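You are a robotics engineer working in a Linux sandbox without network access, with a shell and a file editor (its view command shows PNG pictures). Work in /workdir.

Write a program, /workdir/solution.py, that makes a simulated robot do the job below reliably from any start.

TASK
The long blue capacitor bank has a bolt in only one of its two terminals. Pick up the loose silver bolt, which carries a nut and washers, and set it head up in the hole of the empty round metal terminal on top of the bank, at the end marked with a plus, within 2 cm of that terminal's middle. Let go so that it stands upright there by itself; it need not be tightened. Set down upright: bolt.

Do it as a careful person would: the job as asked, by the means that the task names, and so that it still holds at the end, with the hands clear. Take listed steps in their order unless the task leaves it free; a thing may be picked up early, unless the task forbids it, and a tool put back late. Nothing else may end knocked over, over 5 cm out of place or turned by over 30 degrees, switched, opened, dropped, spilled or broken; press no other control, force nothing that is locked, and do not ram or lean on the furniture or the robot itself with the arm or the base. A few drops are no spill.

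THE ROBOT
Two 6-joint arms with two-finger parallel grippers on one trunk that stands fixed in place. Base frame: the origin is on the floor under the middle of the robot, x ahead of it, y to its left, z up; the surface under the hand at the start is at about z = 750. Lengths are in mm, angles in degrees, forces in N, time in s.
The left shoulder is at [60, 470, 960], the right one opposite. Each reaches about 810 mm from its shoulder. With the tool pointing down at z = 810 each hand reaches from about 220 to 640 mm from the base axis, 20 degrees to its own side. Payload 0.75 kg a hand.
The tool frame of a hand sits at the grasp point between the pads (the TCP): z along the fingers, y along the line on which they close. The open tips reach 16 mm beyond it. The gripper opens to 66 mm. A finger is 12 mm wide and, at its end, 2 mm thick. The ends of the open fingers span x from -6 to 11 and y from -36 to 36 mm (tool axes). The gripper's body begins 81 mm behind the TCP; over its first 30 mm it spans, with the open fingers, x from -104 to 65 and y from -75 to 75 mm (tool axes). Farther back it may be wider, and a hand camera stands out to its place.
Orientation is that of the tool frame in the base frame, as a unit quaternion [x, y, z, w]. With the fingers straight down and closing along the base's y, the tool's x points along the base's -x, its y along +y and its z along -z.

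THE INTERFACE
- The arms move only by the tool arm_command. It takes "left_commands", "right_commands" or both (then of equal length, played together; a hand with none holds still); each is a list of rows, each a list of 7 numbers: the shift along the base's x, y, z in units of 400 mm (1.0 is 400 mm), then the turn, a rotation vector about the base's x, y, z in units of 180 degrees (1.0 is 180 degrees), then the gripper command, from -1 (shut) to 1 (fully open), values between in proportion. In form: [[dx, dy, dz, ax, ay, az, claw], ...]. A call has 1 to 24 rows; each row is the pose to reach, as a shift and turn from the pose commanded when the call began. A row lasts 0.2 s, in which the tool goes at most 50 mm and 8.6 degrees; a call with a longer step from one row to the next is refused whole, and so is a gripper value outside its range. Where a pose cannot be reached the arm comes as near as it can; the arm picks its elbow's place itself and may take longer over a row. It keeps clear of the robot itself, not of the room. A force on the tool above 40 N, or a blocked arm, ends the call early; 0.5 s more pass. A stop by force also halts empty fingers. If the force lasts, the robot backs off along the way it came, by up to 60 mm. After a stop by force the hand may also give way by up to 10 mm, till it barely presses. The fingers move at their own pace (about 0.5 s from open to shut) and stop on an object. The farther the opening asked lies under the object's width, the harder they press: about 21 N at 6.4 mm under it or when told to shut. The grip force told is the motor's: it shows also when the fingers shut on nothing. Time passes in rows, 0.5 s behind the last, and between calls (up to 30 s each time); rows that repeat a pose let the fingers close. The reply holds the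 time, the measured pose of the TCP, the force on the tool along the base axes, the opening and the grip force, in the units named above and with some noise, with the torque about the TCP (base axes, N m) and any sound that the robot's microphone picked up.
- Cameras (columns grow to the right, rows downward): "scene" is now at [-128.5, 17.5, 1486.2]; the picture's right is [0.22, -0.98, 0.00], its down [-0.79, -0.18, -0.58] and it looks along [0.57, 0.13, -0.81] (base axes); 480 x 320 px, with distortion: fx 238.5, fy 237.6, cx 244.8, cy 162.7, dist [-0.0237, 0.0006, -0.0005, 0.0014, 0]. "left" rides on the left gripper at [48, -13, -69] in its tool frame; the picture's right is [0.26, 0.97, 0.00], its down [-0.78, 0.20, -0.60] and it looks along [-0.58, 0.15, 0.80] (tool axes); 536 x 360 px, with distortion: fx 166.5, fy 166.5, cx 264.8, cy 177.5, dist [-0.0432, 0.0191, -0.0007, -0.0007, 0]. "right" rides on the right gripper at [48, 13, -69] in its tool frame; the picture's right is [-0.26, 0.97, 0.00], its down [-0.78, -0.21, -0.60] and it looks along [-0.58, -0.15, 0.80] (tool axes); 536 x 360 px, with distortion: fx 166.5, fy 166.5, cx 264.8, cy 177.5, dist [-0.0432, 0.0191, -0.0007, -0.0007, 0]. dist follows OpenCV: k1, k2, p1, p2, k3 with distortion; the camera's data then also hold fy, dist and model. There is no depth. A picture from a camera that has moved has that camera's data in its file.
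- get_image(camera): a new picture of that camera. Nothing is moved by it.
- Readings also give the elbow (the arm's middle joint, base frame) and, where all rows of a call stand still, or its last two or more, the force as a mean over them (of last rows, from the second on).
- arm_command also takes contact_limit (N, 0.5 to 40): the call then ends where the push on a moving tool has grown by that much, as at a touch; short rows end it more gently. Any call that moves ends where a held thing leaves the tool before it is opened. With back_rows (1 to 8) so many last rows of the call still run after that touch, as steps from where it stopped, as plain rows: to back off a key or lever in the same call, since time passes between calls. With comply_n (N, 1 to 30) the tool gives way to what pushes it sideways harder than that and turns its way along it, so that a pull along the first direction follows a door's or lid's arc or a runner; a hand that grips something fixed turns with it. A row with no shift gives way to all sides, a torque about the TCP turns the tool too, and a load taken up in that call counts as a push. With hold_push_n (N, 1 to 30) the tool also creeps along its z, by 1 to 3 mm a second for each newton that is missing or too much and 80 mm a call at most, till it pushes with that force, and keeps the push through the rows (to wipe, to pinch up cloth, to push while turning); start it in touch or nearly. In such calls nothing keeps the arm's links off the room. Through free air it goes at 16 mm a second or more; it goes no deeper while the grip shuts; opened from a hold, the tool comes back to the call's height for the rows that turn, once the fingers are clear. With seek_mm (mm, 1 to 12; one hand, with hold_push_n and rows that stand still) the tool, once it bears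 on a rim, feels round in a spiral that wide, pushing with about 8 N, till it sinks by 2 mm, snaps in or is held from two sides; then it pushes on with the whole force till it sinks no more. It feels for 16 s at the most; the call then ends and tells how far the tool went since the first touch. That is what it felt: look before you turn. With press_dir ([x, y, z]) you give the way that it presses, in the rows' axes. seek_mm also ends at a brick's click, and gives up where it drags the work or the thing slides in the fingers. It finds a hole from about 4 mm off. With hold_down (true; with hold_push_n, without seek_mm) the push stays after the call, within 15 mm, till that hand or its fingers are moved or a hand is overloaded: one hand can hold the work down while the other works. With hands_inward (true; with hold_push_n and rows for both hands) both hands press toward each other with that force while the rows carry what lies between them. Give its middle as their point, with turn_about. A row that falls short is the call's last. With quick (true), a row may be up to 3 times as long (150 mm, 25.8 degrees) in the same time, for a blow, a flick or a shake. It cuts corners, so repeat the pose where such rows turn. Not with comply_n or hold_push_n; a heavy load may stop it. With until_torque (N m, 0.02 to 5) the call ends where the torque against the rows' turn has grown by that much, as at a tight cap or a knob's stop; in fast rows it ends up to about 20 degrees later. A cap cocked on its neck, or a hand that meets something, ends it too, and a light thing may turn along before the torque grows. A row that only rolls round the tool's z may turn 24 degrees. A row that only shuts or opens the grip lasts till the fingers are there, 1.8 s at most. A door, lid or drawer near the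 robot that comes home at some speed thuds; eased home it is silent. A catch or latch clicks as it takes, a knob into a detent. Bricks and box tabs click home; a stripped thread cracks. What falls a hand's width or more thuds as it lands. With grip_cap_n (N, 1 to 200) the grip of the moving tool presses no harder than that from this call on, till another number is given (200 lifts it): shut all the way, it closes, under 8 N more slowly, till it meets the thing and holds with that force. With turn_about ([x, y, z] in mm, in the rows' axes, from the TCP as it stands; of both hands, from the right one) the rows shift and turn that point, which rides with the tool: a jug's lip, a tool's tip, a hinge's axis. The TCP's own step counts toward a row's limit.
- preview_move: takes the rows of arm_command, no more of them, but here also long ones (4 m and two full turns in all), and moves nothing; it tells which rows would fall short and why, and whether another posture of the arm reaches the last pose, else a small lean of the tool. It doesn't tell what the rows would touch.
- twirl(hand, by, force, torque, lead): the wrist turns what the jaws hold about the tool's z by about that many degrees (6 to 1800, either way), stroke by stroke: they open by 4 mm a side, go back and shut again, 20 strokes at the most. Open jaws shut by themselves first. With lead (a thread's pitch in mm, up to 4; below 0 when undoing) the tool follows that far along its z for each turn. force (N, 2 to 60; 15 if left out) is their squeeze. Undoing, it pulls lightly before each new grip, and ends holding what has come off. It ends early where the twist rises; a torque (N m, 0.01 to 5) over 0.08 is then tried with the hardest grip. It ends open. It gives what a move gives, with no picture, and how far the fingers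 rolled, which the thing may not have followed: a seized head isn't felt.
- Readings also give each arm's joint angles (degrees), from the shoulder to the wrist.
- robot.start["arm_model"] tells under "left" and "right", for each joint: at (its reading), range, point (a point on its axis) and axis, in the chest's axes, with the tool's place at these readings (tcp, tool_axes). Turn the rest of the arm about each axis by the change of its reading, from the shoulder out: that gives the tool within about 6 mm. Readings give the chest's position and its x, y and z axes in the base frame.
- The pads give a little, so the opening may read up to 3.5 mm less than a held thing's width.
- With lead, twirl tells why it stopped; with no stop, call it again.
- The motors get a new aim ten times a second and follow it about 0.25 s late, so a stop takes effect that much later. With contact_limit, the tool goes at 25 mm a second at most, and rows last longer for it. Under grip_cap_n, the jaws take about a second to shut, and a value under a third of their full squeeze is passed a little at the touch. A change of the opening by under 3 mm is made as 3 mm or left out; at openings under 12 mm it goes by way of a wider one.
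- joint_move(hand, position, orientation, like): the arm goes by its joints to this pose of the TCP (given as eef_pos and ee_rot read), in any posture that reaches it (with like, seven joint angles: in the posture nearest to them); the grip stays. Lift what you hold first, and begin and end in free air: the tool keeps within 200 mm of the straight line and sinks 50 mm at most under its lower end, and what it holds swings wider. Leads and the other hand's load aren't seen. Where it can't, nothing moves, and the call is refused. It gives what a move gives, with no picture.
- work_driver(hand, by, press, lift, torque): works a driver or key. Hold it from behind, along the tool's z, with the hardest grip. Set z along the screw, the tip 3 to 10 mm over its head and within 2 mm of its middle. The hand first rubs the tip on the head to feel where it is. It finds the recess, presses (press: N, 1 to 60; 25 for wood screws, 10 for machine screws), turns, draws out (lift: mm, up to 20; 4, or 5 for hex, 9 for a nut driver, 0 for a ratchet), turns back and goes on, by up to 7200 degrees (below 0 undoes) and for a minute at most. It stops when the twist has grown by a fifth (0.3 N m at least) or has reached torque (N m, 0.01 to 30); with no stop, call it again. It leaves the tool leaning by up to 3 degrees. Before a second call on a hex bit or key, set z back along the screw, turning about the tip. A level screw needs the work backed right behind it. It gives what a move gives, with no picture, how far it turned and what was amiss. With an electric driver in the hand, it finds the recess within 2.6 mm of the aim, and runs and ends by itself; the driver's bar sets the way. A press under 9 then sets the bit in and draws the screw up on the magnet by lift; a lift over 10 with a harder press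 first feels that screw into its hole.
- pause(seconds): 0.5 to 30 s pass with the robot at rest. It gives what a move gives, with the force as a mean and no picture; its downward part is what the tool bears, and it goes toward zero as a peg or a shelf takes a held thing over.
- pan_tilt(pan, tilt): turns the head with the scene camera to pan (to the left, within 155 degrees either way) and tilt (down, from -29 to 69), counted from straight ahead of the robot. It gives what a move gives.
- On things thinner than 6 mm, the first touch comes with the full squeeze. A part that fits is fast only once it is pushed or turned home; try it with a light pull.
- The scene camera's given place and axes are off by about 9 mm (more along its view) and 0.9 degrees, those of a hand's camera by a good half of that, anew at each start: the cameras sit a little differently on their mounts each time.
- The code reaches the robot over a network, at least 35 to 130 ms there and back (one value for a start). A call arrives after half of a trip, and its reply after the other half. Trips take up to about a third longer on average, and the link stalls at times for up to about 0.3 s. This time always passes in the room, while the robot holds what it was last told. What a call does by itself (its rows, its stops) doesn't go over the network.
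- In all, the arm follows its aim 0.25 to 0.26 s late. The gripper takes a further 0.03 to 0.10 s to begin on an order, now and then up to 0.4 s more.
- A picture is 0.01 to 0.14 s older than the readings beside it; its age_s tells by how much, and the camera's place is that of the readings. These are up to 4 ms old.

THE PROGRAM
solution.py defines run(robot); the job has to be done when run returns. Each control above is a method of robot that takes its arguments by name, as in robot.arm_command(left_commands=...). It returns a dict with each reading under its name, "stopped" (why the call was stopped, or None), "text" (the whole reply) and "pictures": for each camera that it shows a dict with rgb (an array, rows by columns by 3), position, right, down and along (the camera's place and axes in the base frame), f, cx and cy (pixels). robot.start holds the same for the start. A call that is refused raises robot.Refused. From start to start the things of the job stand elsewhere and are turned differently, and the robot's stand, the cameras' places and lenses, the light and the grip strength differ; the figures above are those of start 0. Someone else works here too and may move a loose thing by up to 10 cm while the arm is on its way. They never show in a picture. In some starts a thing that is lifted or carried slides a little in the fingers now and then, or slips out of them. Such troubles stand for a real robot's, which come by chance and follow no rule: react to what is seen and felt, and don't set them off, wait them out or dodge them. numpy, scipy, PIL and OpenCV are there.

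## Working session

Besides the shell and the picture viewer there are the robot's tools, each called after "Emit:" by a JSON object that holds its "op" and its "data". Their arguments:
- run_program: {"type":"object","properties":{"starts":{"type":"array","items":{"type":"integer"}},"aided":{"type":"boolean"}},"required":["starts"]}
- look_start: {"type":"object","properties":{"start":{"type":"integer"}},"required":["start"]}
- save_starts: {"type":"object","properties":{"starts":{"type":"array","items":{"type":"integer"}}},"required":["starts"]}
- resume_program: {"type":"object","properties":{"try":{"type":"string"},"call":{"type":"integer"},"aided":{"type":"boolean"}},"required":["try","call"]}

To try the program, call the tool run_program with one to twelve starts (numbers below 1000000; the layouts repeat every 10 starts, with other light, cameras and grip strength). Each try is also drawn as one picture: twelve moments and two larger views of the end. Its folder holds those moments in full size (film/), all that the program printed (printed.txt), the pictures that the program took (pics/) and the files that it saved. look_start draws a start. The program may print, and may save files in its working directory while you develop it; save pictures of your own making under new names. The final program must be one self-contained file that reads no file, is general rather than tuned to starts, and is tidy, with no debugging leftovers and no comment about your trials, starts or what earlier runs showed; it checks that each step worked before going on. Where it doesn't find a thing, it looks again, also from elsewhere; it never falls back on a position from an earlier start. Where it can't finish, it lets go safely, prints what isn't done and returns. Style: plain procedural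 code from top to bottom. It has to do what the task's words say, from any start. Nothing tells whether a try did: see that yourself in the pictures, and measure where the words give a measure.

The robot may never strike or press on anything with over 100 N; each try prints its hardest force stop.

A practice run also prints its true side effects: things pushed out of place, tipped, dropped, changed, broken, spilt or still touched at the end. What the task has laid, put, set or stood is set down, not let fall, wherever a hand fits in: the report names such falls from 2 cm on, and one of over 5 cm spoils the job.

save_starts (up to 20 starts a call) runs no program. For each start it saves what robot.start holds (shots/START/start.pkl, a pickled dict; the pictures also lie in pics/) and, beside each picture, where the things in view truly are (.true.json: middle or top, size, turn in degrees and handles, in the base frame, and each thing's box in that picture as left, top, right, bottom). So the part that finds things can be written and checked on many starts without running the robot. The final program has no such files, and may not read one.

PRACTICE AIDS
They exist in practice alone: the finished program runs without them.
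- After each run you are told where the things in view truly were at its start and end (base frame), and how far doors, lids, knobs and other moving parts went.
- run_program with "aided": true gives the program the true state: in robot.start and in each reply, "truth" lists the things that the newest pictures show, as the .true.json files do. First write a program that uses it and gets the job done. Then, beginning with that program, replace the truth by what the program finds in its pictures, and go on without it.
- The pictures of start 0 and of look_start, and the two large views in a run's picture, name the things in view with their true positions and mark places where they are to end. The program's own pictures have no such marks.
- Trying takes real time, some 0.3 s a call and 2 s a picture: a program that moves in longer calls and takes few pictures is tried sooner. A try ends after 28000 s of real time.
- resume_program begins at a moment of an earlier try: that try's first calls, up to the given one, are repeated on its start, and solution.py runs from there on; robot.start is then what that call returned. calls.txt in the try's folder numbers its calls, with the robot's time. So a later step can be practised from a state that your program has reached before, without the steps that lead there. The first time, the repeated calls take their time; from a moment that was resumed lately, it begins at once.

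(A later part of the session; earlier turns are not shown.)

View /tmp/see.png

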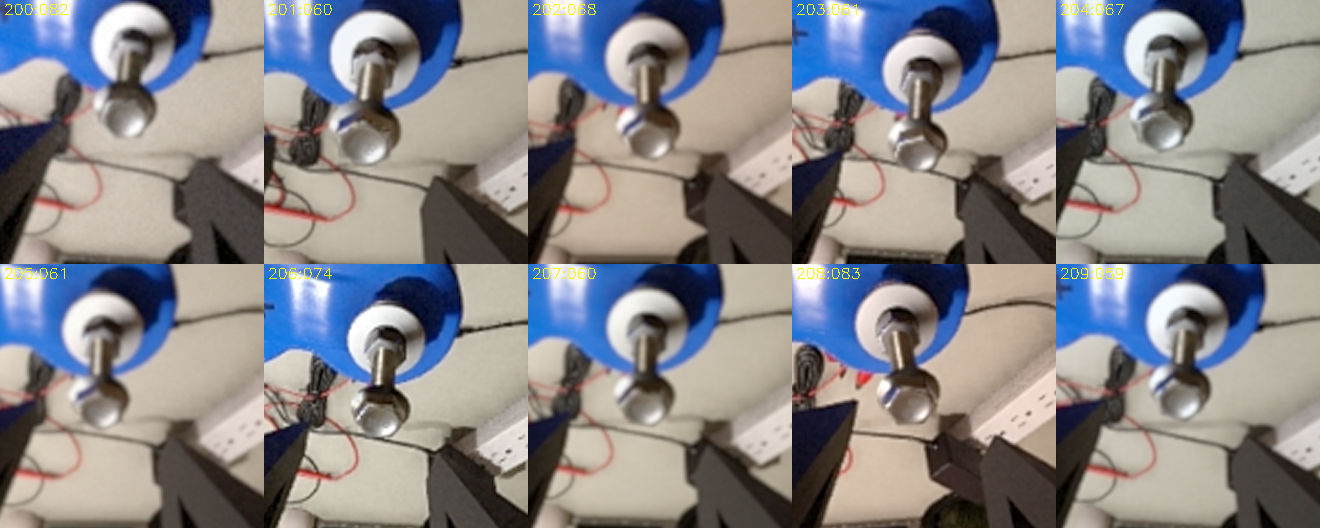

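Emit:
{"op": "run_program", "data": {"starts": [3170,48211,90532,7743,125004,66015,310456,8827,554328,71939]}}

```text
start 3170: the program ran to its end; ended at 37 s after 30 calls; force stops 0; side effects: none; picture: runs/061_start3170/film.png
truly, at the start (base frame, mm): plus terminal bolt middle [248.0, 105.0, 776.0], turned -128.0 degrees; supercapacitor bank middle [335.0, 49.0, 821.0], turned -82.0 degrees; minus terminal bolt middle [359.0, -117.0, 919.0], turned -82.0 degrees; minus terminal washer middle [359.0, -117.0, 894.0], slid to -0.0 (shut 0.0, open 43.0); plus terminal nut middle [248.0, 105.0, 765.0], turned to 90.0 degrees (shut 0.0, open 7862.0); plus terminal washer middle [248.0, 105.0, 758.0], slid to -0.2 (shut 0.0, open 27.0); adapter minus wire middle [430.0, 66.0, 752.0]; hand fan middle [246.0, 428.0, 831.0], turned 51.0 degrees; red meter lead middle [468.0, 43.0, 764.0]; black meter lead middle [466.0, 22.0, 762.0]; adapter plus wire middle [414.0, 140.0, 754.0]; red-flagged bare wire end middle [391.0, 422.0, 779.0], turned -90.0 degrees; red banana plug middle [504.0, -49.0, 783.0], turned -97.0 degrees; adapter plus wire middle [369.0, 392.0, 779.0]; black banana plug middle [501.0, -68.0, 783.0], turned -97.0 degrees; red clip lead middle [451.0, 140.0, 758.0]
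truly, at the end (base frame, mm): plus terminal bolt middle [248.0, 105.0, 776.0], turned -128.0 degrees; supercapacitor bank middle [335.0, 49.0, 821.0], turned -82.0 degrees; fan rotor middle [246.0, 428.0, 858.0], turned to -0.0 degrees (shut 0.0, open 360.0); hand fan middle [246.0, 428.0, 831.0], turned 51.0 degrees; power adapter middle [486.0, 322.0, 791.0], turned -115.0 degrees; adapter plus wire middle [369.0, 392.0, 779.0]; red tape marker middle [355.0, 369.0, 776.0], turned -91.0 degrees; minus terminal bolt middle [359.0, -117.0, 919.0], turned -82.0 degrees; adapter plus wire middle [352.0, 322.0, 759.0]; power strip middle [427.0, 374.0, 766.0], turned -115.0 degrees; minus terminal nut middle [359.0, -117.0, 900.0], turned to 90.0 degrees (shut 0.0, open 12470.0); minus spring washer middle [359.0, -117.0, 896.0], slid to 0.3 (shut 0.0, open 44.0); minus terminal washer middle [359.0, -117.0, 894.0], slid to -0.0 (shut 0.0, open 43.0); load resistor middle [380.0, -430.0, 757.0], turned -78.0 degrees; adapter cord middle [488.0, 238.0, 771.0]; adapter plus wire middle [405.0, 223.0, 755.0]
truly, parts that move: minus terminal washer slides from 0 (shut) to 43 (open) mm: -0 at the start, -0 to -0 on the way, -0 at the end; plus terminal nut turns from 0 (shut) to 7862 (open) degrees: 90 at the start, 90 to 90 on the way, 90 at the end; plus terminal washer slides from 0 (shut) to 27 (open) mm: -0.2 at the start, -0.2 to -0.2 on the way, -0.2 at the end; red alligator clip lever turns from 0 (shut) to 38 (open) degrees: -0 at the start, -0 to -0 on the way, -0 at the end; red probe-end clip lever turns from 0 (shut) to 38 (open) degrees: 3.4 at the start, 3.4 to 3.4 on the way, 3.4 at the end; multimeter range dial turns from 0 (shut) to 180 (open) degrees: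 54 at the start, 54 to 54 on the way, 54 at the end; minus terminal nut turns from 0 (shut) to 12470 (open) degrees: 90 at the start, 90 to 90 on the way, 90 at the end; minus spring washer slides from 0 (shut) to 44 (open) mm: 0.3 at the start, 0.3 to 0.3 on the way, 0.3 at the end
The bolt is not set: no bank with an empty terminal was found.

start 48211: the program ran to its end; ended at 67 s after 52 calls; force stops 0; side effects: none; picture: runs/061_start48211/film.png
truly, at the start (base frame, mm): plus terminal bolt middle [302.0, -20.0, 776.0], turned -111.0 degrees; supercapacitor bank middle [385.0, 49.0, 821.0], turned -82.0 degrees; minus terminal bolt middle [409.0, -117.0, 919.0], turned -82.0 degrees; minus terminal nut middle [409.0, -117.0, 900.0], turned to 90.0 degrees (shut 0.0, open 12470.0); minus terminal washer middle [409.0, -117.0, 894.0], slid to -0.0 (shut 0.0, open 43.0); plus terminal nut middle [302.0, -20.0, 765.0], turned to 90.0 degrees (shut 0.0, open 7862.0); plus terminal washer middle [302.0, -20.0, 758.0], slid to -0.2 (shut 0.0, open 27.0); pliers handle middle [317.0, -197.0, 756.0], turned to 5.0 degrees (shut 0.0, open 34.0); pliers middle [338.0, -199.0, 756.0], turned 81.0 degrees; adapter minus wire middle [480.0, 66.0, 752.0]; black meter lead middle [516.0, 22.0, 762.0]; red meter lead middle [518.0, 43.0, 764.0]; fan rotor middle [296.0, 428.0, 858.0], turned to -0.0 degrees (shut 0.0, open 360.0); red banana plug middle [554.0, -49.0, 783.0], turned -97.0 degrees; adapter plus wire middle [464.0, 140.0, 754.0]; black banana plug middle [551.0, -68.0, 783.0], turned -97.0 degrees
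truly, at the end (base frame, mm): plus terminal bolt middle [363.0, 206.0, 919.0], turned -115.0 degrees; supercapacitor bank middle [385.0, 49.0, 821.0], turned -82.0 degrees; plus terminal nut middle [363.0, 206.0, 908.0], turned to 90.0 degrees (shut 0.0, open 7862.0); plus spring washer middle [363.0, 206.0, 904.0], slid to 0.3 (shut 0.0, open 28.0); plus terminal washer middle [363.0, 206.0, 901.0], slid to -0.2 (shut 0.0, open 27.0); fan rotor middle [296.0, 428.0, 858.0], turned to -0.0 degrees (shut 0.0, open 360.0); hand fan middle [296.0, 428.0, 831.0], turned 51.0 degrees; fan button middle [310.0, 417.0, 792.0], slid to -0.0 (shut 0.0, open 2.0); red tape marker middle [405.0, 369.0, 776.0], turned -91.0 degrees; adapter plus wire middle [419.0, 392.0, 779.0]; minus terminal bolt middle [408.0, -117.0, 919.0], turned -82.0 degrees; adapter plus wire middle [402.0, 322.0, 759.0]; power adapter middle [536.0, 322.0, 791.0], turned -115.0 degrees; taped splice middle [424.0, 273.0, 755.0], turned -90.0 degrees; minus terminal nut middle [408.0, -117.0, 900.0], turned to 90.0 degrees (shut 0.0, open 12470.0); power strip middle [477.0, 374.0, 766.0], turned -115.0 degrees
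truly, parts that move: minus terminal nut turns from 0 (shut) to 12470 (open) degrees: 90 at the start, 90 to 90 on the way, 90 at the end; minus terminal washer slides from 0 (shut) to 43 (open) mm: -0 at the start, -0 to -0 on the way, -0 at the end; plus terminal nut turns from 0 (shut) to 7862 (open) degrees: 90 at the start, 90 to 90 on the way, 90 at the end; plus terminal washer slides from 0 (shut) to 27 (open) mm: -0.2 at the start, -0.2 to -0.2 on the way, -0.2 at the end; pliers handle turns from 0 (shut) to 34 (open) degrees: 5 at the start, 5 to 5 on the way, 5 at the end; fan rotor turns from 0 (shut) to 360 (open) degrees: -0 at the start, -0 to -0 on the way, -0 at the end; black alligator clip lever turns from 0 (shut) to 38 (open) degrees: -0 at the start, -0 to -0 on the way, -0 at the end; red alligator clip lever turns from 0 (shut) to 38 (open) degrees: -0 at the start, -0 to -0 on the way, -0 at the end
The bolt stands in the plus terminal.

start 90532: the program ran to its end; ended at 72 s after 53 calls; force stops 0; side effects: none; picture: runs/061_start90532/film.png
truly, at the start (base frame, mm): plus terminal bolt middle [302.0, 42.0, 776.0], turned -154.0 degrees; supercapacitor bank middle [385.0, 49.0, 821.0], turned -82.0 degrees; minus terminal bolt middle [409.0, -117.0, 919.0], turned -82.0 degrees; minus terminal nut middle [409.0, -117.0, 900.0], turned to 90.0 degrees (shut 0.0, open 12470.0); minus terminal washer middle [409.0, -117.0, 894.0], slid to -0.0 (shut 0.0, open 43.0); hand fan middle [296.0, 428.0, 831.0], turned 51.0 degrees; plus terminal nut middle [302.0, 42.0, 765.0], turned to 90.0 degrees (shut 0.0, open 7862.0); plus terminal washer middle [302.0, 42.0, 758.0], slid to -0.2 (shut 0.0, open 27.0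); fan button middle [310.0, 416.0, 792.0], slid to -0.0 (shut 0.0, open 2.0); red tape marker middle [405.0, 368.0, 776.0], turned -91.0 degrees; adapter plus wire middle [419.0, 392.0, 779.0]; fan stand middle [297.0, 427.0, 763.0], turned 51.0 degrees; adapter plus wire middle [402.0, 322.0, 759.0]; pliers handle middle [317.0, -197.0, 756.0], turned to 5.0 degrees (shut 0.0, open 34.0); pliers middle [338.0, -199.0, 756.0], turned 81.0 degrees; adapter minus wire middle [480.0, 66.0, 752.0]
truly, at the end (base frame, mm): plus terminal bolt middle [363.0, 206.0, 919.0], turned -162.0 degrees; supercapacitor bank middle [385.0, 49.0, 821.0], turned -82.0 degrees; plus terminal nut middle [363.0, 206.0, 908.0], turned to 90.0 degrees (shut 0.0, open 7862.0); plus spring washer middle [363.0, 206.0, 904.0], slid to 0.3 (shut 0.0, open 28.0); plus terminal washer middle [363.0, 206.0, 901.0], slid to -0.2 (shut 0.0, open 27.0); fan rotor middle [296.0, 428.0, 858.0], turned to -0.0 degrees (shut 0.0, open 360.0); hand fan middle [296.0, 428.0, 831.0], turned 51.0 degrees; fan button middle [310.0, 416.0, 792.0], slid to -0.0 (shut 0.0, open 2.0); red tape marker middle [405.0, 368.0, 776.0], turned -91.0 degrees; adapter plus wire middle [419.0, 392.0, 779.0]; minus terminal bolt middle [409.0, -117.0, 919.0], turned -82.0 degrees; adapter plus wire middle [402.0, 322.0, 759.0]; power adapter middle [536.0, 322.0, 791.0], turned -115.0 degrees; minus terminal nut middle [409.0, -117.0, 900.0], turned to 90.0 degrees (shut 0.0, open 12470.0); power strip middle [477.0, 374.0, 766.0], turned -115.0 degrees; minus terminal washer middle [409.0, -117.0, 894.0], slid to -0.0 (shut 0.0, open 43.0)
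truly, parts that move: minus terminal nut turns from 0 (shut) to 12470 (open) degrees: 90 at the start, 90 to 90 on the way, 90 at the end; minus terminal washer slides from 0 (shut) to 43 (open) mm: -0 at the start, -0 to -0 on the way, -0 at the end; plus terminal nut turns from 0 (shut) to 7862 (open) degrees: 90 at the start, 90 to 90 on the way, 90 at the end; plus terminal washer slides from 0 (shut) to 27 (open) mm: -0.2 at the start, -0.2 to -0.2 on the way, -0.2 at the end; fan button slides from 0 (shut) to 2 (open) mm: -0 at the start, -0 to -0 on the way, -0 at the end; pliers handle turns from 0 (shut) to 34 (open) degrees: 5 at the start, 5 to 5 on the way, 5 at the end; red alligator clip lever turns from 0 (shut) to 38 (open) degrees: -0 at the start, -0 to -0 on the way, -0 at the end; black alligator clip lever turns from 0 (shut) to 38 (open) degrees: -0 at the start, -0 to -0 on the way, -0 at the end
The bolt stands in the plus terminal.

start 7743: the program ran to its end; ended at 71 s after 53 calls; force stops 0; side effects: none; picture: runs/061_start7743/film.png
truly, at the start (base frame, mm): plus terminal bolt middle [304.0, 30.0, 776.0], turned 174.0 degrees; supercapacitor bank middle [385.0, 99.0, 821.0], turned -82.0 degrees; minus terminal bolt middle [409.0, -67.0, 919.0], turned -82.0 degrees; minus terminal nut middle [409.0, -67.0, 900.0], turned to 90.0 degrees (shut 0.0, open 12470.0); minus terminal washer middle [409.0, -67.0, 894.0], slid to -0.0 (shut 0.0, open 43.0); fan rotor middle [296.0, 478.0, 858.0], turned to -0.0 degrees (shut 0.0, open 360.0); plus terminal washer middle [304.0, 30.0, 758.0], slid to -0.2 (shut 0.0, open 27.0); hand fan middle [296.0, 478.0, 831.0], turned 51.0 degrees; pliers handle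 middle [317.0, -147.0, 756.0], turned to 5.0 degrees (shut 0.0, open 34.0); adapter plus wire middle [419.0, 442.0, 779.0]; red tape marker middle [405.0, 418.0, 776.0], turned -91.0 degrees; pliers middle [338.0, -149.0, 756.0], turned 81.0 degrees; power adapter middle [536.0, 372.0, 791.0], turned -115.0 degrees; adapter plus wire middle [402.0, 372.0, 759.0]; power strip middle [477.0, 424.0, 766.0], turned -115.0 degrees; taped splice middle [424.0, 322.0, 755.0], turned -90.0 degrees
truly, at the end (base frame, mm): plus terminal bolt middle [363.0, 256.0, 919.0], turned 169.0 degrees; supercapacitor bank middle [385.0, 99.0, 821.0], turned -82.0 degrees; plus terminal nut middle [363.0, 256.0, 908.0], turned to 90.0 degrees (shut 0.0, open 7862.0); plus spring washer middle [363.0, 256.0, 904.0], slid to 0.3 (shut 0.0, open 28.0); plus terminal washer middle [363.0, 256.0, 901.0], slid to -0.2 (shut 0.0, open 27.0); fan rotor middle [296.0, 478.0, 858.0], turned to -0.0 degrees (shut 0.0, open 360.0); hand fan middle [296.0, 478.0, 831.0], turned 51.0 degrees; red tape marker middle [405.0, 418.0, 776.0], turned -91.0 degrees; fan button middle [310.0, 466.0, 792.0], slid to -0.0 (shut 0.0, open 2.0); adapter plus wire middle [419.0, 442.0, 779.0]; adapter plus wire middle [402.0, 372.0, 759.0]; power adapter middle [536.0, 372.0, 791.0], turned -115.0 degrees; power strip middle [477.0, 424.0, 766.0], turned -115.0 degrees; adapter cord middle [538.0, 288.0, 771.0]; load resistor middle [430.0, -380.0, 757.0], turned -78.0 degrees; fan stand middle [297.0, 477.0, 763.0], turned 51.0 degrees
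truly, parts that move: minus terminal nut turns from 0 (shut) to 12470 (open) degrees: 90 at the start, 90 to 90 on the way, 90 at the end; minus terminal washer slides from 0 (shut) to 43 (open) mm: -0 at the start, -0 to -0 on the way, -0 at the end; fan rotor turns from 0 (shut) to 360 (open) degrees: -0 at the start, -0 to -0 on the way, -0 at the end; plus terminal washer slides from 0 (shut) to 27 (open) mm: -0.2 at the start, -0.2 to -0.2 on the way, -0.2 at the end; pliers handle turns from 0 (shut) to 34 (open) degrees: 5 at the start, 5 to 5 on the way, 5 at the end; red alligator clip lever turns from 0 (shut) to 38 (open) degrees: -0 at the start, -0 to -0 on the way, -0 at the end; multimeter range dial turns from 0 (shut) to 180 (open) degrees: 54 at the start, 54 to 54 on the way, 54 at the end; red probe-end clip lever turns from 0 (shut) to 38 (open) degrees: 3.4 at the start, 3.4 to 3.4 on the way, 3.4 at the end
The bolt stands in the plus terminal.

start 125004: the program ran to its end; ended at 78 s after 59 calls; force stops 0; side effects: none; picture: runs/061_start125004/film.png
truly, at the start (base frame, mm): plus terminal bolt middle [237.0, -12.0, 776.0], turned -114.0 degrees; supercapacitor bank middle [335.0, 49.0, 821.0], turned -82.0 degrees; minus terminal bolt middle [359.0, -117.0, 919.0], turned -82.0 degrees; minus terminal washer middle [359.0, -117.0, 894.0], slid to -0.0 (shut 0.0, open 43.0); fan rotor middle [246.0, 428.0, 858.0], turned to -0.0 degrees (shut 0.0, open 360.0); plus terminal washer middle [237.0, -12.0, 758.0], slid to -0.2 (shut 0.0, open 27.0); hand fan middle [246.0, 428.0, 831.0], turned 51.0 degrees; red tape marker middle [355.0, 368.0, 776.0], turned -91.0 degrees; adapter minus wire middle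 [430.0, 66.0, 752.0]; adapter plus wire middle [369.0, 392.0, 779.0]; black meter lead middle [466.0, 22.0, 762.0]; red meter lead middle [468.0, 43.0, 764.0]; red banana plug middle [504.0, -49.0, 783.0], turned -97.0 degrees; power adapter middle [486.0, 322.0, 791.0], turned -115.0 degrees; adapter plus wire middle [352.0, 322.0, 759.0]; black banana plug middle [501.0, -68.0, 783.0], turned -97.0 degrees
truly, at the end (base frame, mm): plus terminal bolt middle [312.0, 206.0, 919.0], turned -122.0 degrees; supercapacitor bank middle [334.0, 48.0, 821.0], turned -82.0 degrees; plus terminal nut middle [312.0, 206.0, 908.0], turned to 90.0 degrees (shut 0.0, open 7862.0); plus spring washer middle [312.0, 206.0, 904.0], slid to 0.3 (shut 0.0, open 28.0); plus terminal washer middle [312.0, 206.0, 901.0], slid to -0.2 (shut 0.0, open 27.0); fan rotor middle [246.0, 428.0, 858.0], turned to -0.0 degrees (shut 0.0, open 360.0); hand fan middle [246.0, 428.0, 831.0], turned 51.0 degrees; power adapter middle [486.0, 322.0, 791.0], turned -115.0 degrees; red tape marker middle [355.0, 368.0, 776.0], turned -91.0 degrees; adapter plus wire middle [369.0, 392.0, 779.0]; minus terminal bolt middle [359.0, -117.0, 919.0], turned -82.0 degrees; fan button middle [260.0, 416.0, 792.0], slid to -0.0 (shut 0.0, open 2.0); adapter plus wire middle [352.0, 322.0, 759.0]; power strip middle [427.0, 374.0, 766.0], turned -115.0 degrees; minus terminal nut middle [359.0, -117.0, 900.0], turned to 90.0 degrees (shut 0.0, open 12470.0); minus spring washer middle [359.0, -117.0, 896.0], slid to 0.3 (shut 0.0, open 44.0)
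truly, parts that move: minus terminal washer slides from 0 (shut) to 43 (open) mm: -0 at the start, -0 to -0 on the way, -0 at the end; fan rotor turns from 0 (shut) to 360 (open) degrees: -0 at the start, -0 to -0 on the way, -0 at the end; plus terminal washer slides from 0 (shut) to 27 (open) mm: -0.2 at the start, -0.2 to -0.2 on the way, -0.2 at the end; red alligator clip lever turns from 0 (shut) to 38 (open) degrees: -0 at the start, -0 to -0 on the way, -0 at the end; red probe-end clip lever turns from 0 (shut) to 38 (open) degrees: 3.4 at the start, 3.4 to 3.4 on the way, 3.4 at the end; black alligator clip lever turns from 0 (shut) to 38 (open) degrees: -0 at the start, -0 to -0 on the way, -0 at the end; fan button slides from 0 (shut) to 2 (open) mm: -0 at the start, -0 to -0 on the way, -0 at the end; pliers handle turns from 0 (shut) to 34 (open) degrees: 5 at the start, 5 to 5 on the way, 5 at the end
The bolt stands in the plus terminal.

start 66015: the program ran to its end; ended at 85 s after 70 calls; force stops 0; side effects: none; picture: runs/061_start66015/film.png
truly, at the start (base frame, mm): plus terminal bolt middle [340.0, -26.0, 776.0], turned 77.0 degrees; supercapacitor bank middle [435.0, 49.0, 821.0], turned -82.0 degrees; minus terminal bolt middle [459.0, -117.0, 919.0], turned -82.0 degrees; minus terminal nut middle [459.0, -117.0, 900.0], turned to 90.0 degrees (shut 0.0, open 12470.0); minus terminal washer middle [459.0, -117.0, 894.0], slid to -0.0 (shut 0.0, open 43.0); plus terminal nut middle [340.0, -26.0, 765.0], turned to 90.0 degrees (shut 0.0, open 7862.0); plus terminal washer middle [340.0, -26.0, 758.0], slid to -0.2 (shut 0.0, open 27.0); pliers handle middle [367.0, -197.0, 756.0], turned to 5.0 degrees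 (shut 0.0, open 34.0); pliers middle [388.0, -199.0, 756.0], turned 81.0 degrees; adapter minus wire middle [530.0, 66.0, 752.0]; black alligator clip lever middle [452.0, -260.0, 756.0], turned to -0.0 degrees (shut 0.0, open 38.0); black alligator clip middle [459.0, -257.0, 756.0], turned 138.0 degrees; hand fan middle [346.0, 428.0, 831.0], turned 51.0 degrees; red meter lead middle [568.0, 43.0, 764.0]; black banana plug middle [601.0, -68.0, 783.0], turned -97.0 degrees; red banana plug middle [604.0, -49.0, 783.0], turned -97.0 degrees
truly, at the end (base frame, mm): plus terminal bolt middle [413.0, 206.0, 919.0], turned 71.0 degrees; supercapacitor bank middle [435.0, 49.0, 821.0], turned -82.0 degrees; plus terminal nut middle [413.0, 206.0, 908.0], turned to 90.0 degrees (shut 0.0, open 7862.0); plus spring washer middle [413.0, 206.0, 904.0], slid to 0.3 (shut 0.0, open 28.0); plus terminal washer middle [413.0, 206.0, 901.0], slid to -0.2 (shut 0.0, open 27.0); fan rotor middle [346.0, 428.0, 858.0], turned to -0.0 degrees (shut 0.0, open 360.0); hand fan middle [346.0, 428.0, 831.0], turned 51.0 degrees; fan button middle [360.0, 417.0, 792.0], slid to -0.0 (shut 0.0, open 2.0); red tape marker middle [455.0, 369.0, 776.0], turned -91.0 degrees; adapter plus wire middle [469.0, 392.0, 779.0]; adapter plus wire middle [452.0, 322.0, 759.0]; minus terminal bolt middle [458.0, -117.0, 919.0], turned -82.0 degrees; fan stand middle [346.0, 428.0, 763.0], turned 51.0 degrees; minus terminal nut middle [458.0, -117.0, 900.0], turned to 90.0 degrees (shut 0.0, open 12470.0); power adapter middle [586.0, 322.0, 791.0], turned -115.0 degrees; minus terminal washer middle [458.0, -117.0, 894.0], slid to -0.0 (shut 0.0, open 43.0)
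truly, parts that move: minus terminal nut turns from 0 (shut) to 12470 (open) degrees: 90 at the start, 90 to 90 on the way, 90 at the end; minus terminal washer slides from 0 (shut) to 43 (open) mm: -0 at the start, -0 to -0 on the way, -0 at the end; plus terminal nut turns from 0 (shut) to 7862 (open) degrees: 90 at the start, 90 to 90 on the way, 90 at the end; plus terminal washer slides from 0 (shut) to 27 (open) mm: -0.2 at the start, -0.2 to -0.2 on the way, -0.2 at the end; pliers handle turns from 0 (shut) to 34 (open) degrees: 5 at the start, 5 to 5 on the way, 5 at the end; black alligator clip lever turns from 0 (shut) to 38 (open) degrees: -0 at the start, -0 to -0 on the way, -0 at the end; fan rotor turns from 0 (shut) to 360 (open) degrees: -0 at the start, -0 to -0 on the way, -0 at the end; red alligator clip lever turns from 0 (shut) to 38 (open) degrees: -0 at the start, -0 to -0 on the way, -0 at the end
The bolt stands in the plus terminal.

start 310456: the program ran to its end; ended at 74 s after 58 calls; force stops 0; side effects: none; picture: runs/061_start310456/film.png
truly, at the start (base frame, mm): plus terminal bolt middle [237.0, -31.0, 776.0], turned 100.0 degrees; supercapacitor bank middle [335.0, 49.0, 821.0], turned -82.0 degrees; minus terminal bolt middle [359.0, -117.0, 919.0], turned -82.0 degrees; minus terminal nut middle [359.0, -117.0, 900.0], turned to 90.0 degrees (shut 0.0, open 12470.0); minus spring washer middle [359.0, -117.0, 896.0], slid to 0.3 (shut 0.0, open 44.0); minus terminal washer middle [359.0, -117.0, 894.0], slid to -0.0 (shut 0.0, open 43.0); plus terminal washer middle [237.0, -31.0, 758.0], slid to -0.2 (shut 0.0, open 27.0); fan rotor middle [246.0, 428.0, 858.0], turned to -0.0 degrees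 (shut 0.0, open 360.0); adapter minus wire middle [430.0, 66.0, 752.0]; black meter lead middle [466.0, 22.0, 762.0]; red meter lead middle [468.0, 43.0, 764.0]; red banana plug middle [504.0, -49.0, 783.0], turned -97.0 degrees; black banana plug middle [501.0, -68.0, 783.0], turned -97.0 degrees; hand fan middle [246.0, 428.0, 831.0], turned 51.0 degrees; adapter plus wire middle [414.0, 140.0, 754.0]; pliers handle middle [267.0, -197.0, 756.0], turned to 5.0 degrees (shut 0.0, open 34.0)
truly, at the end (base frame, mm): plus terminal bolt middle [313.0, 206.0, 919.0], turned 91.0 degrees; supercapacitor bank middle [335.0, 49.0, 821.0], turned -82.0 degrees; plus terminal nut middle [313.0, 206.0, 908.0], turned to 90.0 degrees (shut 0.0, open 7862.0); plus spring washer middle [313.0, 206.0, 904.0], slid to 0.3 (shut 0.0, open 28.0); plus terminal washer middle [313.0, 206.0, 901.0], slid to -0.2 (shut 0.0, open 27.0); fan rotor middle [246.0, 428.0, 858.0], turned to -0.0 degrees (shut 0.0, open 360.0); hand fan middle [246.0, 428.0, 831.0], turned 51.0 degrees; red tape marker middle [355.0, 369.0, 776.0], turned -91.0 degrees; adapter plus wire middle [369.0, 392.0, 779.0]; power adapter middle [486.0, 322.0, 791.0], turned -115.0 degrees; minus terminal bolt middle [359.0, -117.0, 919.0], turned -82.0 degrees; fan button middle [260.0, 417.0, 792.0], slid to -0.0 (shut 0.0, open 2.0); adapter plus wire middle [352.0, 322.0, 759.0]; power strip middle [427.0, 374.0, 766.0], turned -115.0 degrees; minus terminal nut middle [359.0, -117.0, 900.0], turned to 90.0 degrees (shut 0.0, open 12470.0); minus spring washer middle [359.0, -117.0, 896.0], slid to 0.3 (shut 0.0, open 44.0)
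truly, parts that move: minus terminal nut turns from 0 (shut) to 12470 (open) degrees: 90 at the start, 90 to 90 on the way, 90 at the end; minus spring washer slides from 0 (shut) to 44 (open) mm: 0.3 at the start, 0.3 to 0.3 on the way, 0.3 at the end; minus terminal washer slides from 0 (shut) to 43 (open) mm: -0 at the start, -0 to -0 on the way, -0 at the end; plus terminal washer slides from 0 (shut) to 27 (open) mm: -0.2 at the start, -0.2 to -0.2 on the way, -0.2 at the end; fan rotor turns from 0 (shut) to 360 (open) degrees: -0 at the start, -0 to -0 on the way, -0 at the end; pliers handle turns from 0 (shut) to 34 (open) degrees: 5 at the start, 5 to 5 on the way, 5 at the end; red alligator clip lever turns from 0 (shut) to 38 (open) degrees: -0 at the start, -0 to -0 on the way, -0 at the end; red probe-end clip lever turns from 0 (shut) to 38 (open) degrees: 3.4 at the start, 3.4 to 3.4 on the way, 3.4 at the end
The bolt stands in the plus terminal.

start 8827: the program ran to its end; ended at 110 s after 74 calls; force stops 0; side effects: none; picture: runs/061_start8827/film.png
truly, at the start (base frame, mm): plus terminal bolt middle [236.0, 2.0, 776.0], turned -88.0 degrees; supercapacitor bank middle [335.0, 49.0, 821.0], turned -82.0 degrees; minus terminal bolt middle [359.0, -117.0, 919.0], turned -82.0 degrees; minus terminal nut middle [359.0, -117.0, 900.0], turned to 90.0 degrees (shut 0.0, open 12470.0); minus terminal washer middle [359.0, -117.0, 894.0], slid to -0.0 (shut 0.0, open 43.0); plus terminal nut middle [236.0, 2.0, 765.0], turned to 90.0 degrees (shut 0.0, open 7862.0); plus terminal washer middle [236.0, 2.0, 758.0], slid to -0.2 (shut 0.0, open 27.0); adapter minus wire middle [430.0, 66.0, 752.0]; black meter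 lead middle [466.0, 22.0, 762.0]; red meter lead middle [468.0, 43.0, 764.0]; red banana plug middle [504.0, -49.0, 783.0], turned -97.0 degrees; black banana plug middle [501.0, -68.0, 783.0], turned -97.0 degrees; pliers handle middle [267.0, -197.0, 756.0], turned to 5.0 degrees (shut 0.0, open 34.0); pliers middle [288.0, -199.0, 756.0], turned 81.0 degrees; hand fan middle [246.0, 428.0, 831.0], turned 51.0 degrees; adapter plus wire middle [414.0, 140.0, 754.0]
truly, at the end (base frame, mm): plus terminal bolt middle [236.0, 2.0, 776.0], turned -88.0 degrees; supercapacitor bank middle [335.0, 49.0, 821.0], turned -82.0 degrees; hand fan middle [246.0, 428.0, 831.0], turned 51.0 degrees; power adapter middle [486.0, 322.0, 791.0], turned -115.0 degrees; minus terminal bolt middle [359.0, -117.0, 919.0], turned -82.0 degrees; fan button middle [260.0, 417.0, 792.0], slid to -0.0 (shut 0.0, open 2.0); minus terminal nut middle [359.0, -117.0, 900.0], turned to 90.0 degrees (shut 0.0, open 12470.0); power strip middle [427.0, 374.0, 766.0], turned -115.0 degrees; minus terminal washer middle [359.0, -117.0, 894.0], slid to -0.0 (shut 0.0, open 43.0); load resistor middle [380.0, -430.0, 757.0], turned -78.0 degrees; adapter cord middle [488.0, 238.0, 771.0]; adapter plus wire middle [405.0, 223.0, 755.0]; red alligator clip lever middle [428.0, 230.0, 756.0], turned to -0.0 degrees (shut 0.0, open 38.0); red alligator clip middle [423.0, 225.0, 756.0], turned -15.0 degrees; fan stand middle [246.0, 428.0, 763.0], turned 51.0 degrees; red tape flag middle [419.0, 196.0, 752.0], turned -90.0 degrees
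truly, parts that move: minus terminal nut turns from 0 (shut) to 12470 (open) degrees: 90 at the start, 90 to 90 on the way, 90 at the end; minus terminal washer slides from 0 (shut) to 43 (open) mm: -0 at the start, -0 to -0 on the way, -0 at the end; plus terminal nut turns from 0 (shut) to 7862 (open) degrees: 90 at the start, 90 to 90 on the way, 90 at the end; plus terminal washer slides from 0 (shut) to 27 (open) mm: -0.2 at the start, -0.2 to -0.2 on the way, -0.2 at the end; pliers handle turns from 0 (shut) to 34 (open) degrees: 5 at the start, 5 to 5 on the way, 5 at the end; black alligator clip lever turns from 0 (shut) to 38 (open) degrees: -0 at the start, -0 to -0 on the way, -0 at the end; red alligator clip lever turns from 0 (shut) to 38 (open) degrees: -0 at the start, -0 to -0 on the way, -0 at the end; fan rotor turns from 0 (shut) to 360 (open) degrees: -0 at the start, -0 to -0 on the way, -0 at the end
The bolt is not set: no standing bolt could be picked up.

start 554328: the program ran to its end; ended at 68 s after 53 calls; force stops 0; side effects: none; picture: runs/061_start554328/film.png
truly, at the start (base frame, mm): plus terminal bolt middle [302.0, -24.0, 776.0], turned 162.0 degrees; supercapacitor bank middle [385.0, 49.0, 821.0], turned -82.0 degrees; minus terminal bolt middle [409.0, -117.0, 919.0], turned -82.0 degrees; minus terminal nut middle [409.0, -117.0, 900.0], turned to 90.0 degrees (shut 0.0, open 12470.0); minus terminal washer middle [409.0, -117.0, 894.0], slid to -0.0 (shut 0.0, open 43.0); plus terminal nut middle [302.0, -24.0, 765.0], turned to 90.0 degrees (shut 0.0, open 7862.0); plus terminal washer middle [302.0, -24.0, 758.0], slid to -0.2 (shut 0.0, open 27.0); pliers handle middle [317.0, -197.0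, 756.0], turned to 5.0 degrees (shut 0.0, open 34.0); pliers middle [338.0, -199.0, 756.0], turned 81.0 degrees; fan rotor middle [296.0, 428.0, 858.0], turned to -0.0 degrees (shut 0.0, open 360.0); adapter minus wire middle [480.0, 66.0, 752.0]; black banana plug middle [551.0, -68.0, 783.0], turned -97.0 degrees; black meter lead middle [516.0, 22.0, 762.0]; hand fan middle [296.0, 428.0, 831.0], turned 51.0 degrees; red banana plug middle [554.0, -49.0, 783.0], turned -97.0 degrees; black alligator clip lever middle [402.0, -260.0, 756.0], turned to -0.0 degrees (shut 0.0, open 38.0)
truly, at the end (base frame, mm): plus terminal bolt middle [363.0, 206.0, 919.0], turned 153.0 degrees; supercapacitor bank middle [385.0, 49.0, 821.0], turned -82.0 degrees; plus terminal nut middle [363.0, 206.0, 908.0], turned to 90.0 degrees (shut 0.0, open 7862.0); plus spring washer middle [363.0, 206.0, 904.0], slid to 0.3 (shut 0.0, open 28.0); plus terminal washer middle [363.0, 206.0, 901.0], slid to -0.2 (shut 0.0, open 27.0); fan rotor middle [296.0, 428.0, 858.0], turned to -0.0 degrees (shut 0.0, open 360.0); hand fan middle [296.0, 428.0, 831.0], turned 51.0 degrees; fan button middle [310.0, 417.0, 792.0], slid to -0.0 (shut 0.0, open 2.0); red tape marker middle [405.0, 369.0, 776.0], turned -91.0 degrees; adapter plus wire middle [419.0, 392.0, 779.0]; adapter plus wire middle [402.0, 322.0, 759.0]; power adapter middle [536.0, 322.0, 791.0], turned -115.0 degrees; minus terminal bolt middle [409.0, -117.0, 919.0], turned -82.0 degrees; power strip middle [477.0, 374.0, 766.0], turned -115.0 degrees; minus terminal nut middle [409.0, -117.0, 900.0], turned to 90.0 degrees (shut 0.0, open 12470.0); fan stand middle [296.0, 428.0, 763.0], turned 51.0 degrees
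truly, parts that move: minus terminal nut turns from 0 (shut) to 12470 (open) degrees: 90 at the start, 90 to 90 on the way, 90 at the end; minus terminal washer slides from 0 (shut) to 43 (open) mm: -0 at the start, -0 to -0 on the way, -0 at the end; plus terminal nut turns from 0 (shut) to 7862 (open) degrees: 90 at the start, 90 to 90 on the way, 90 at the end; plus terminal washer slides from 0 (shut) to 27 (open) mm: -0.2 at the start, -0.2 to -0.2 on the way, -0.2 at the end; pliers handle turns from 0 (shut) to 34 (open) degrees: 5 at the start, 5 to 5 on the way, 5 at the end; fan rotor turns from 0 (shut) to 360 (open) degrees: -0 at the start, -0 to -0 on the way, -0 at the end; black alligator clip lever turns from 0 (shut) to 38 (open) degrees: -0 at the start, -0 to -0 on the way, -0 at the end; red alligator clip lever turns from 0 (shut) to 38 (open) degrees: -0 at the start, -0 to -0 on the way, -0 at the end
The bolt stands in the plus terminal.

start 71939: the program ran to its end; ended at 70 s after 53 calls; force stops 0; side effects: none; picture: runs/061_start71939/film.png
truly, at the start (base frame, mm): plus terminal bolt middle [250.0, 110.0, 776.0], turned 82.0 degrees; supercapacitor bank middle [335.0, 99.0, 821.0], turned -82.0 degrees; minus terminal bolt middle [359.0, -67.0, 919.0], turned -82.0 degrees; minus terminal nut middle [359.0, -67.0, 900.0], turned to 90.0 degrees (shut 0.0, open 12470.0); minus terminal washer middle [359.0, -67.0, 894.0], slid to -0.0 (shut 0.0, open 43.0); hand fan middle [246.0, 478.0, 831.0], turned 51.0 degrees; plus terminal nut middle [250.0, 110.0, 765.0], turned to 90.0 degrees (shut 0.0, open 7862.0); plus terminal washer middle [250.0, 110.0, 758.0], slid to -0.2 (shut 0.0, open 27.0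); red tape marker middle [355.0, 419.0, 776.0], turned -91.0 degrees; adapter plus wire middle [369.0, 442.0, 779.0]; red-flagged bare wire end middle [391.0, 472.0, 779.0], turned -90.0 degrees; fan stand middle [246.0, 478.0, 763.0], turned 51.0 degrees; pliers handle middle [267.0, -147.0, 756.0], turned to 5.0 degrees (shut 0.0, open 34.0); adapter plus wire middle [352.0, 372.0, 759.0]; pliers middle [288.0, -149.0, 756.0], turned 81.0 degrees; black banana plug middle [501.0, -18.0, 783.0], turned -97.0 degrees
truly, at the end (base frame, mm): plus terminal bolt middle [313.0, 256.0, 919.0], turned 77.0 degrees; supercapacitor bank middle [335.0, 99.0, 821.0], turned -82.0 degrees; plus terminal nut middle [313.0, 256.0, 908.0], turned to 90.0 degrees (shut 0.0, open 7862.0); plus spring washer middle [313.0, 256.0, 904.0], slid to 0.3 (shut 0.0, open 28.0); plus terminal washer middle [313.0, 256.0, 901.0], slid to -0.2 (shut 0.0, open 27.0); fan rotor middle [246.0, 478.0, 858.0], turned to -0.0 degrees (shut 0.0, open 360.0); power adapter middle [486.0, 372.0, 791.0], turned -115.0 degrees; hand fan middle [246.0, 478.0, 831.0], turned 51.0 degrees; red tape marker middle [355.0, 419.0, 776.0], turned -91.0 degrees; adapter plus wire middle [369.0, 442.0, 779.0]; adapter plus wire middle [352.0, 372.0, 759.0]; fan button middle [260.0, 467.0, 792.0], slid to -0.0 (shut 0.0, open 2.0); power strip middle [427.0, 424.0, 766.0], turned -115.0 degrees; adapter cord middle [488.0, 288.0, 771.0]; tied hank of adapter cord middle [464.0, 225.0, 758.0], turned -90.0 degrees; adapter plus wire middle [414.0, 190.0, 754.0]
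truly, parts that move: minus terminal nut turns from 0 (shut) to 12470 (open) degrees: 90 at the start, 90 to 90 on the way, 90 at the end; minus terminal washer slides from 0 (shut) to 43 (open) mm: -0 at the start, -0 to -0 on the way, -0 at the end; plus terminal nut turns from 0 (shut) to 7862 (open) degrees: 90 at the start, 90 to 90 on the way, 90 at the end; plus terminal washer slides from 0 (shut) to 27 (open) mm: -0.2 at the start, -0.2 to -0.2 on the way, -0.2 at the end; pliers handle turns from 0 (shut) to 34 (open) degrees: 5 at the start, 5 to 5 on the way, 5 at the end; red alligator clip lever turns from 0 (shut) to 38 (open) degrees: -0 at the start, -0 to -0 on the way, -0 at the end; multimeter range dial turns from 0 (shut) to 180 (open) degrees: 54 at the start, 54 to 54 on the way, 54 at the end; red probe-end clip lever turns from 0 (shut) to 38 (open) degrees: 3.4 at the start, 3.4 to 3.4 on the way, 3.4 at the end
The bolt stands in the plus terminal.
```

```bash
cd /workdir && cat runs/061_start3170/calls.txt; ls runs/061_start3170/pics runs/061_start3170; cat runs/061_start8827/calls.txt | tr '\n' ';'; ls runs/061_start8827/pics | grep png | tr '\n' ' '; cat build.sh; ls src; cat util.py; cat dev.py
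```

```text
1 1.0 s arm_command
2 5.3 s arm_command
3 8.8 s arm_command
4 10.4 s arm_command
5 10.5 s get_image
6 12.1 s arm_command
7 12.2 s get_image
8 14.4 s arm_command
9 17.6 s arm_command
10 17.7 s get_image
11 21.2 s arm_command
12 22.1 s arm_command
13 22.2 s get_image
14 23.4 s arm_command
15 24.3 s arm_command
16 24.4 s get_image
17 25.4 s arm_command
18 26.2 s arm_command
19 26.4 s get_image
20 27.4 s arm_command
21 28.2 s arm_command
22 28.3 s get_image
23 29.4 s arm_command
24 30.2 s arm_command
25 30.4 s get_image
26 31.4 s arm_command
27 32.2 s arm_command
28 32.3 s get_image
29 33.4 s arm_command
30 36.7 s arm_command
runs/061_start3170:
calls.txt
film
film.png
pics
printed.txt
solution.py

runs/061_start3170/pics:
000_left.json
000_left.png
000_right.json
000_right.png
000_scene.json
000_scene.png
007_left.json
007_left.png
009_left.json
009_left.png
013_scene.json
013_scene.png
016_left.json
016_left.png
020_left.json
020_left.png
023_left.json
023_left.png
026_left.json
026_left.png
030_left.json
030_left.png
033_left.json
033_left.png
1 1.2 s arm_command;2 5.2 s arm_command;3 8.4 s arm_command;4 10.0 s arm_command;5 10.1 s get_image;6 12.1 s arm_command;7 12.2 s get_image;8 14.3 s arm_command;9 17.5 s arm_command;10 17.6 s get_image;11 20.4 s arm_command;12 20.5 s get_image;13 23.1 s arm_command;14 23.2 s get_image;15 25.1 s arm_command;16 27.1 s arm_command;17 27.1 s get_image;18 28.6 s arm_command;19 30.0 s arm_command;20 33.9 s arm_command;21 34.0 s get_image;22 36.2 s arm_command;23 38.8 s arm_command;24 38.9 s get_image;25 40.6 s arm_command;26 43.4 s arm_command;27 43.5 s get_image;28 45.1 s arm_command;29 46.4 s arm_command;30 48.1 s arm_command;31 48.2 s get_image;32 50.5 s arm_command;33 52.5 s arm_command;34 52.6 s get_image;35 54.3 s arm_command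;36 56.1 s arm_command;37 56.1 s get_image;38 57.5 s arm_command;39 58.8 s arm_command;40 60.5 s arm_command;41 60.6 s get_image;42 62.6 s arm_command;43 65.5 s arm_command;44 65.6 s get_image;45 67.2 s arm_command;46 70.0 s arm_command;47 70.1 s get_image;48 72.4 s arm_command;49 73.8 s arm_command;50 76.2 s arm_command;51 76.3 s get_image;52 78.7 s arm_command;53 80.5 s arm_command;54 80.5 s get_image;55 82.2 s arm_command;56 84.8 s arm_command;57 84.8 s get_image;58 87.0 s arm_command;59 88.4 s arm_command;60 90.4 s arm_command;61 90.5 s get_image;62 92.6 s arm_command;63 95.4 s arm_command;64 95.5 s get_image;65 97.2 s arm_command;66 99.5 s arm_command;67 99.5 s get_image;68 100.9 s arm_command;69 102.2 s arm_command;70 103.7 s arm_command;71 103.8 s get_image;72 105.1 s arm_command;73 105.9 s arm_command;74 110.4 s arm_command;000_left.png 000_right.png 000_scene.png 006_left.png 009_left.png 013_scene.png 015_left.png 018_left.png 021_left.png 027_left.png 030_left.png 034_left.png 039_left.png 043_left.png 046_left.png 051_left.png 055_left.png 058_left.png 063_left.png 067_left.png 071_left.png 076_left.png 079_left.png 083_left.png 088_left.png #!/bin/bash
# build.sh dev|final [extra.py]
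cd /workdir
if [ "$1" = final ]; then cat src/a_base.py src/b_find.py src/c_job.py | grep -vE '^\s*note\(' > solution.py
else cat src/a_base.py src/b_find.py src/c_job.py $2 shim.py > solution.py; fi
python -c "import solution"
a_base.py
b_find.py
c_job.py
import numpy as np, cv2, json, pickle
from PIL import Image
def project(cam,P):
    P=np.atleast_2d(np.asarray(P,float))-np.asarray(cam['position'],float)
    x=P@np.asarray(cam['right'])/(P@np.asarray(cam['along'])); y=P@np.asarray(cam['down'])/(P@np.asarray(cam['along']))
    k1,k2,p1,p2,k3=cam['dist']; r2=x*x+y*y; s=1+k1*r2+k2*r2*r2+k3*r2**3
    xd=x*s+2*p1*x*y+p2*(r2+2*x*x); yd=y*s+p1*(r2+2*y*y)+2*p2*x*y
    return np.stack([cam['f']*xd+cam['cx'],cam['fy']*yd+cam['cy']],-1)
def crop(rgb,c,r,z,interp=cv2.INTER_CUBIC):
    M=np.array([[z,0,z*(r-c[0])],[0,z,z*(r-c[1])]],float)
    return cv2.warpAffine(rgb,M,(int(2*r*z),int(2*r*z)),flags=interp)
def sheet(ims,cols,path):
    h=max(i.shape[0] for i in ims); w=max(i.shape[1] for i in ims)
    rows=(len(ims)+cols-1)//cols
    S=np.zeros((rows*h,cols*w,3),np.uint8)
    for k,i in enumerate(ims):
        S[(k//cols)*h:(k//cols)*h+i.shape[0],(k%cols)*w:(k%cols)*w+i.shape[1]]=i
    Image.fromarray(S).save(path)
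def ray(cam,uv):
    K=np.array([[cam['f'],0,cam['cx']],[0,cam['fy'],cam['cy']],[0,0,1]])
    n=cv2.undistortPointsIter(np.asarray(uv,float).reshape(-1,1,2),K,np.asarray(cam['dist'],float),None,None,(3,30,1e-6)).reshape(-1,2)
    d=n[:,:1]*cam['right']+n[:,1:]*cam['down']+cam['along']
    return d/np.linalg.norm(d,axis=1,keepdims=True)
def onplane(cam,uv,z):
    d=ray(cam,uv); return cam['position']+d*((z-cam['position'][2])/d[:,2:])
def gam(rgb,g=0.5): return (255*(rgb/255.)**g).astype(np.uint8)
def load(run):
    return pickle.load(open(f'runs/{run}/log.pkl','rb'))
def tag(log,t): return [e for e in log if e[0]==t][0]
def plot(series,title='',w=520,h=260):
    im=np.full((h,w,3),255,np.uint8); allv=np.concatenate([np.asarray(s,float) for s in series]); lo,hi=allv.min(),allv.max()
    cols=[(0,0,0),(220,0,0),(0,160,0),(0,0,255),(200,0,200)]
    y=lambda v:int(h-10-(v-lo)/(hi-lo+1e-9)*(h-30))
    cv2.line(im,(0,y(0)),(w,y(0)),(200,200,200),1)
    for s,c in zip(series,cols):
        pts=np.array([[int(10+i*(w-20)/(len(s)-1)),y(v)] for i,v in enumerate(s)])
        cv2.polylines(im,[pts],False,c,1,cv2.LINE_AA)
        for p in pts: cv2.circle(im,tuple(map(int,p)),2,c,-1)
    cv2.putText(im,f'{title} [{lo:.2f},{hi:.2f}]',(5,14),0,0.5,(0,0,0),1); return im
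from edges import *
import util, pickle
np.set_printoptions(precision=2,suppress=True,linewidth=200)
P0,A0,FG,FQ=pickle.load(open('fba.pkl','rb'))
def worldcam(e,q):
    c=e[1]; r=e[2]; Rt=Rotation.from_quat(r['left_ee_rot']).as_matrix()
    A=Rt@Rotation.from_rotvec(q[3:],degrees=True).as_matrix()@A0
    return dict(c,position=r['left_eef_pos']+Rt@(P0+q[:3]+[2.5,0,0]),right=A[:,0],down=A[:,1],along=A[:,2])
def ring(c,Rm,r,h,n=48,a0=0,a1=360):
    a=np.radians(np.linspace(a0,a1,n,endpoint=False)); 
    p=np.stack([r*np.cos(a),r*np.sin(a),h+0*a],1); t=np.stack([-np.sin(a),np.cos(a),0*a],1); i=p*[0.5,0.5,1]
    return c+p@Rm.T,t@Rm.T,c+i@Rm.T
def tiltm(t): return Rotation.from_rotvec([t[0],t[1],0],degrees=True).as_matrix()
def overlay(c,px,cen,r,z,col=(0,255,0)):
    im=util.crop(c['rgb'],cen,r,z)
    for u in px: cv2.circle(im,(int(round(z*(u[0]-cen[0]+r))),int(round(z*(u[1]-cen[1]+r)))),1,col,-1)
    return im
```

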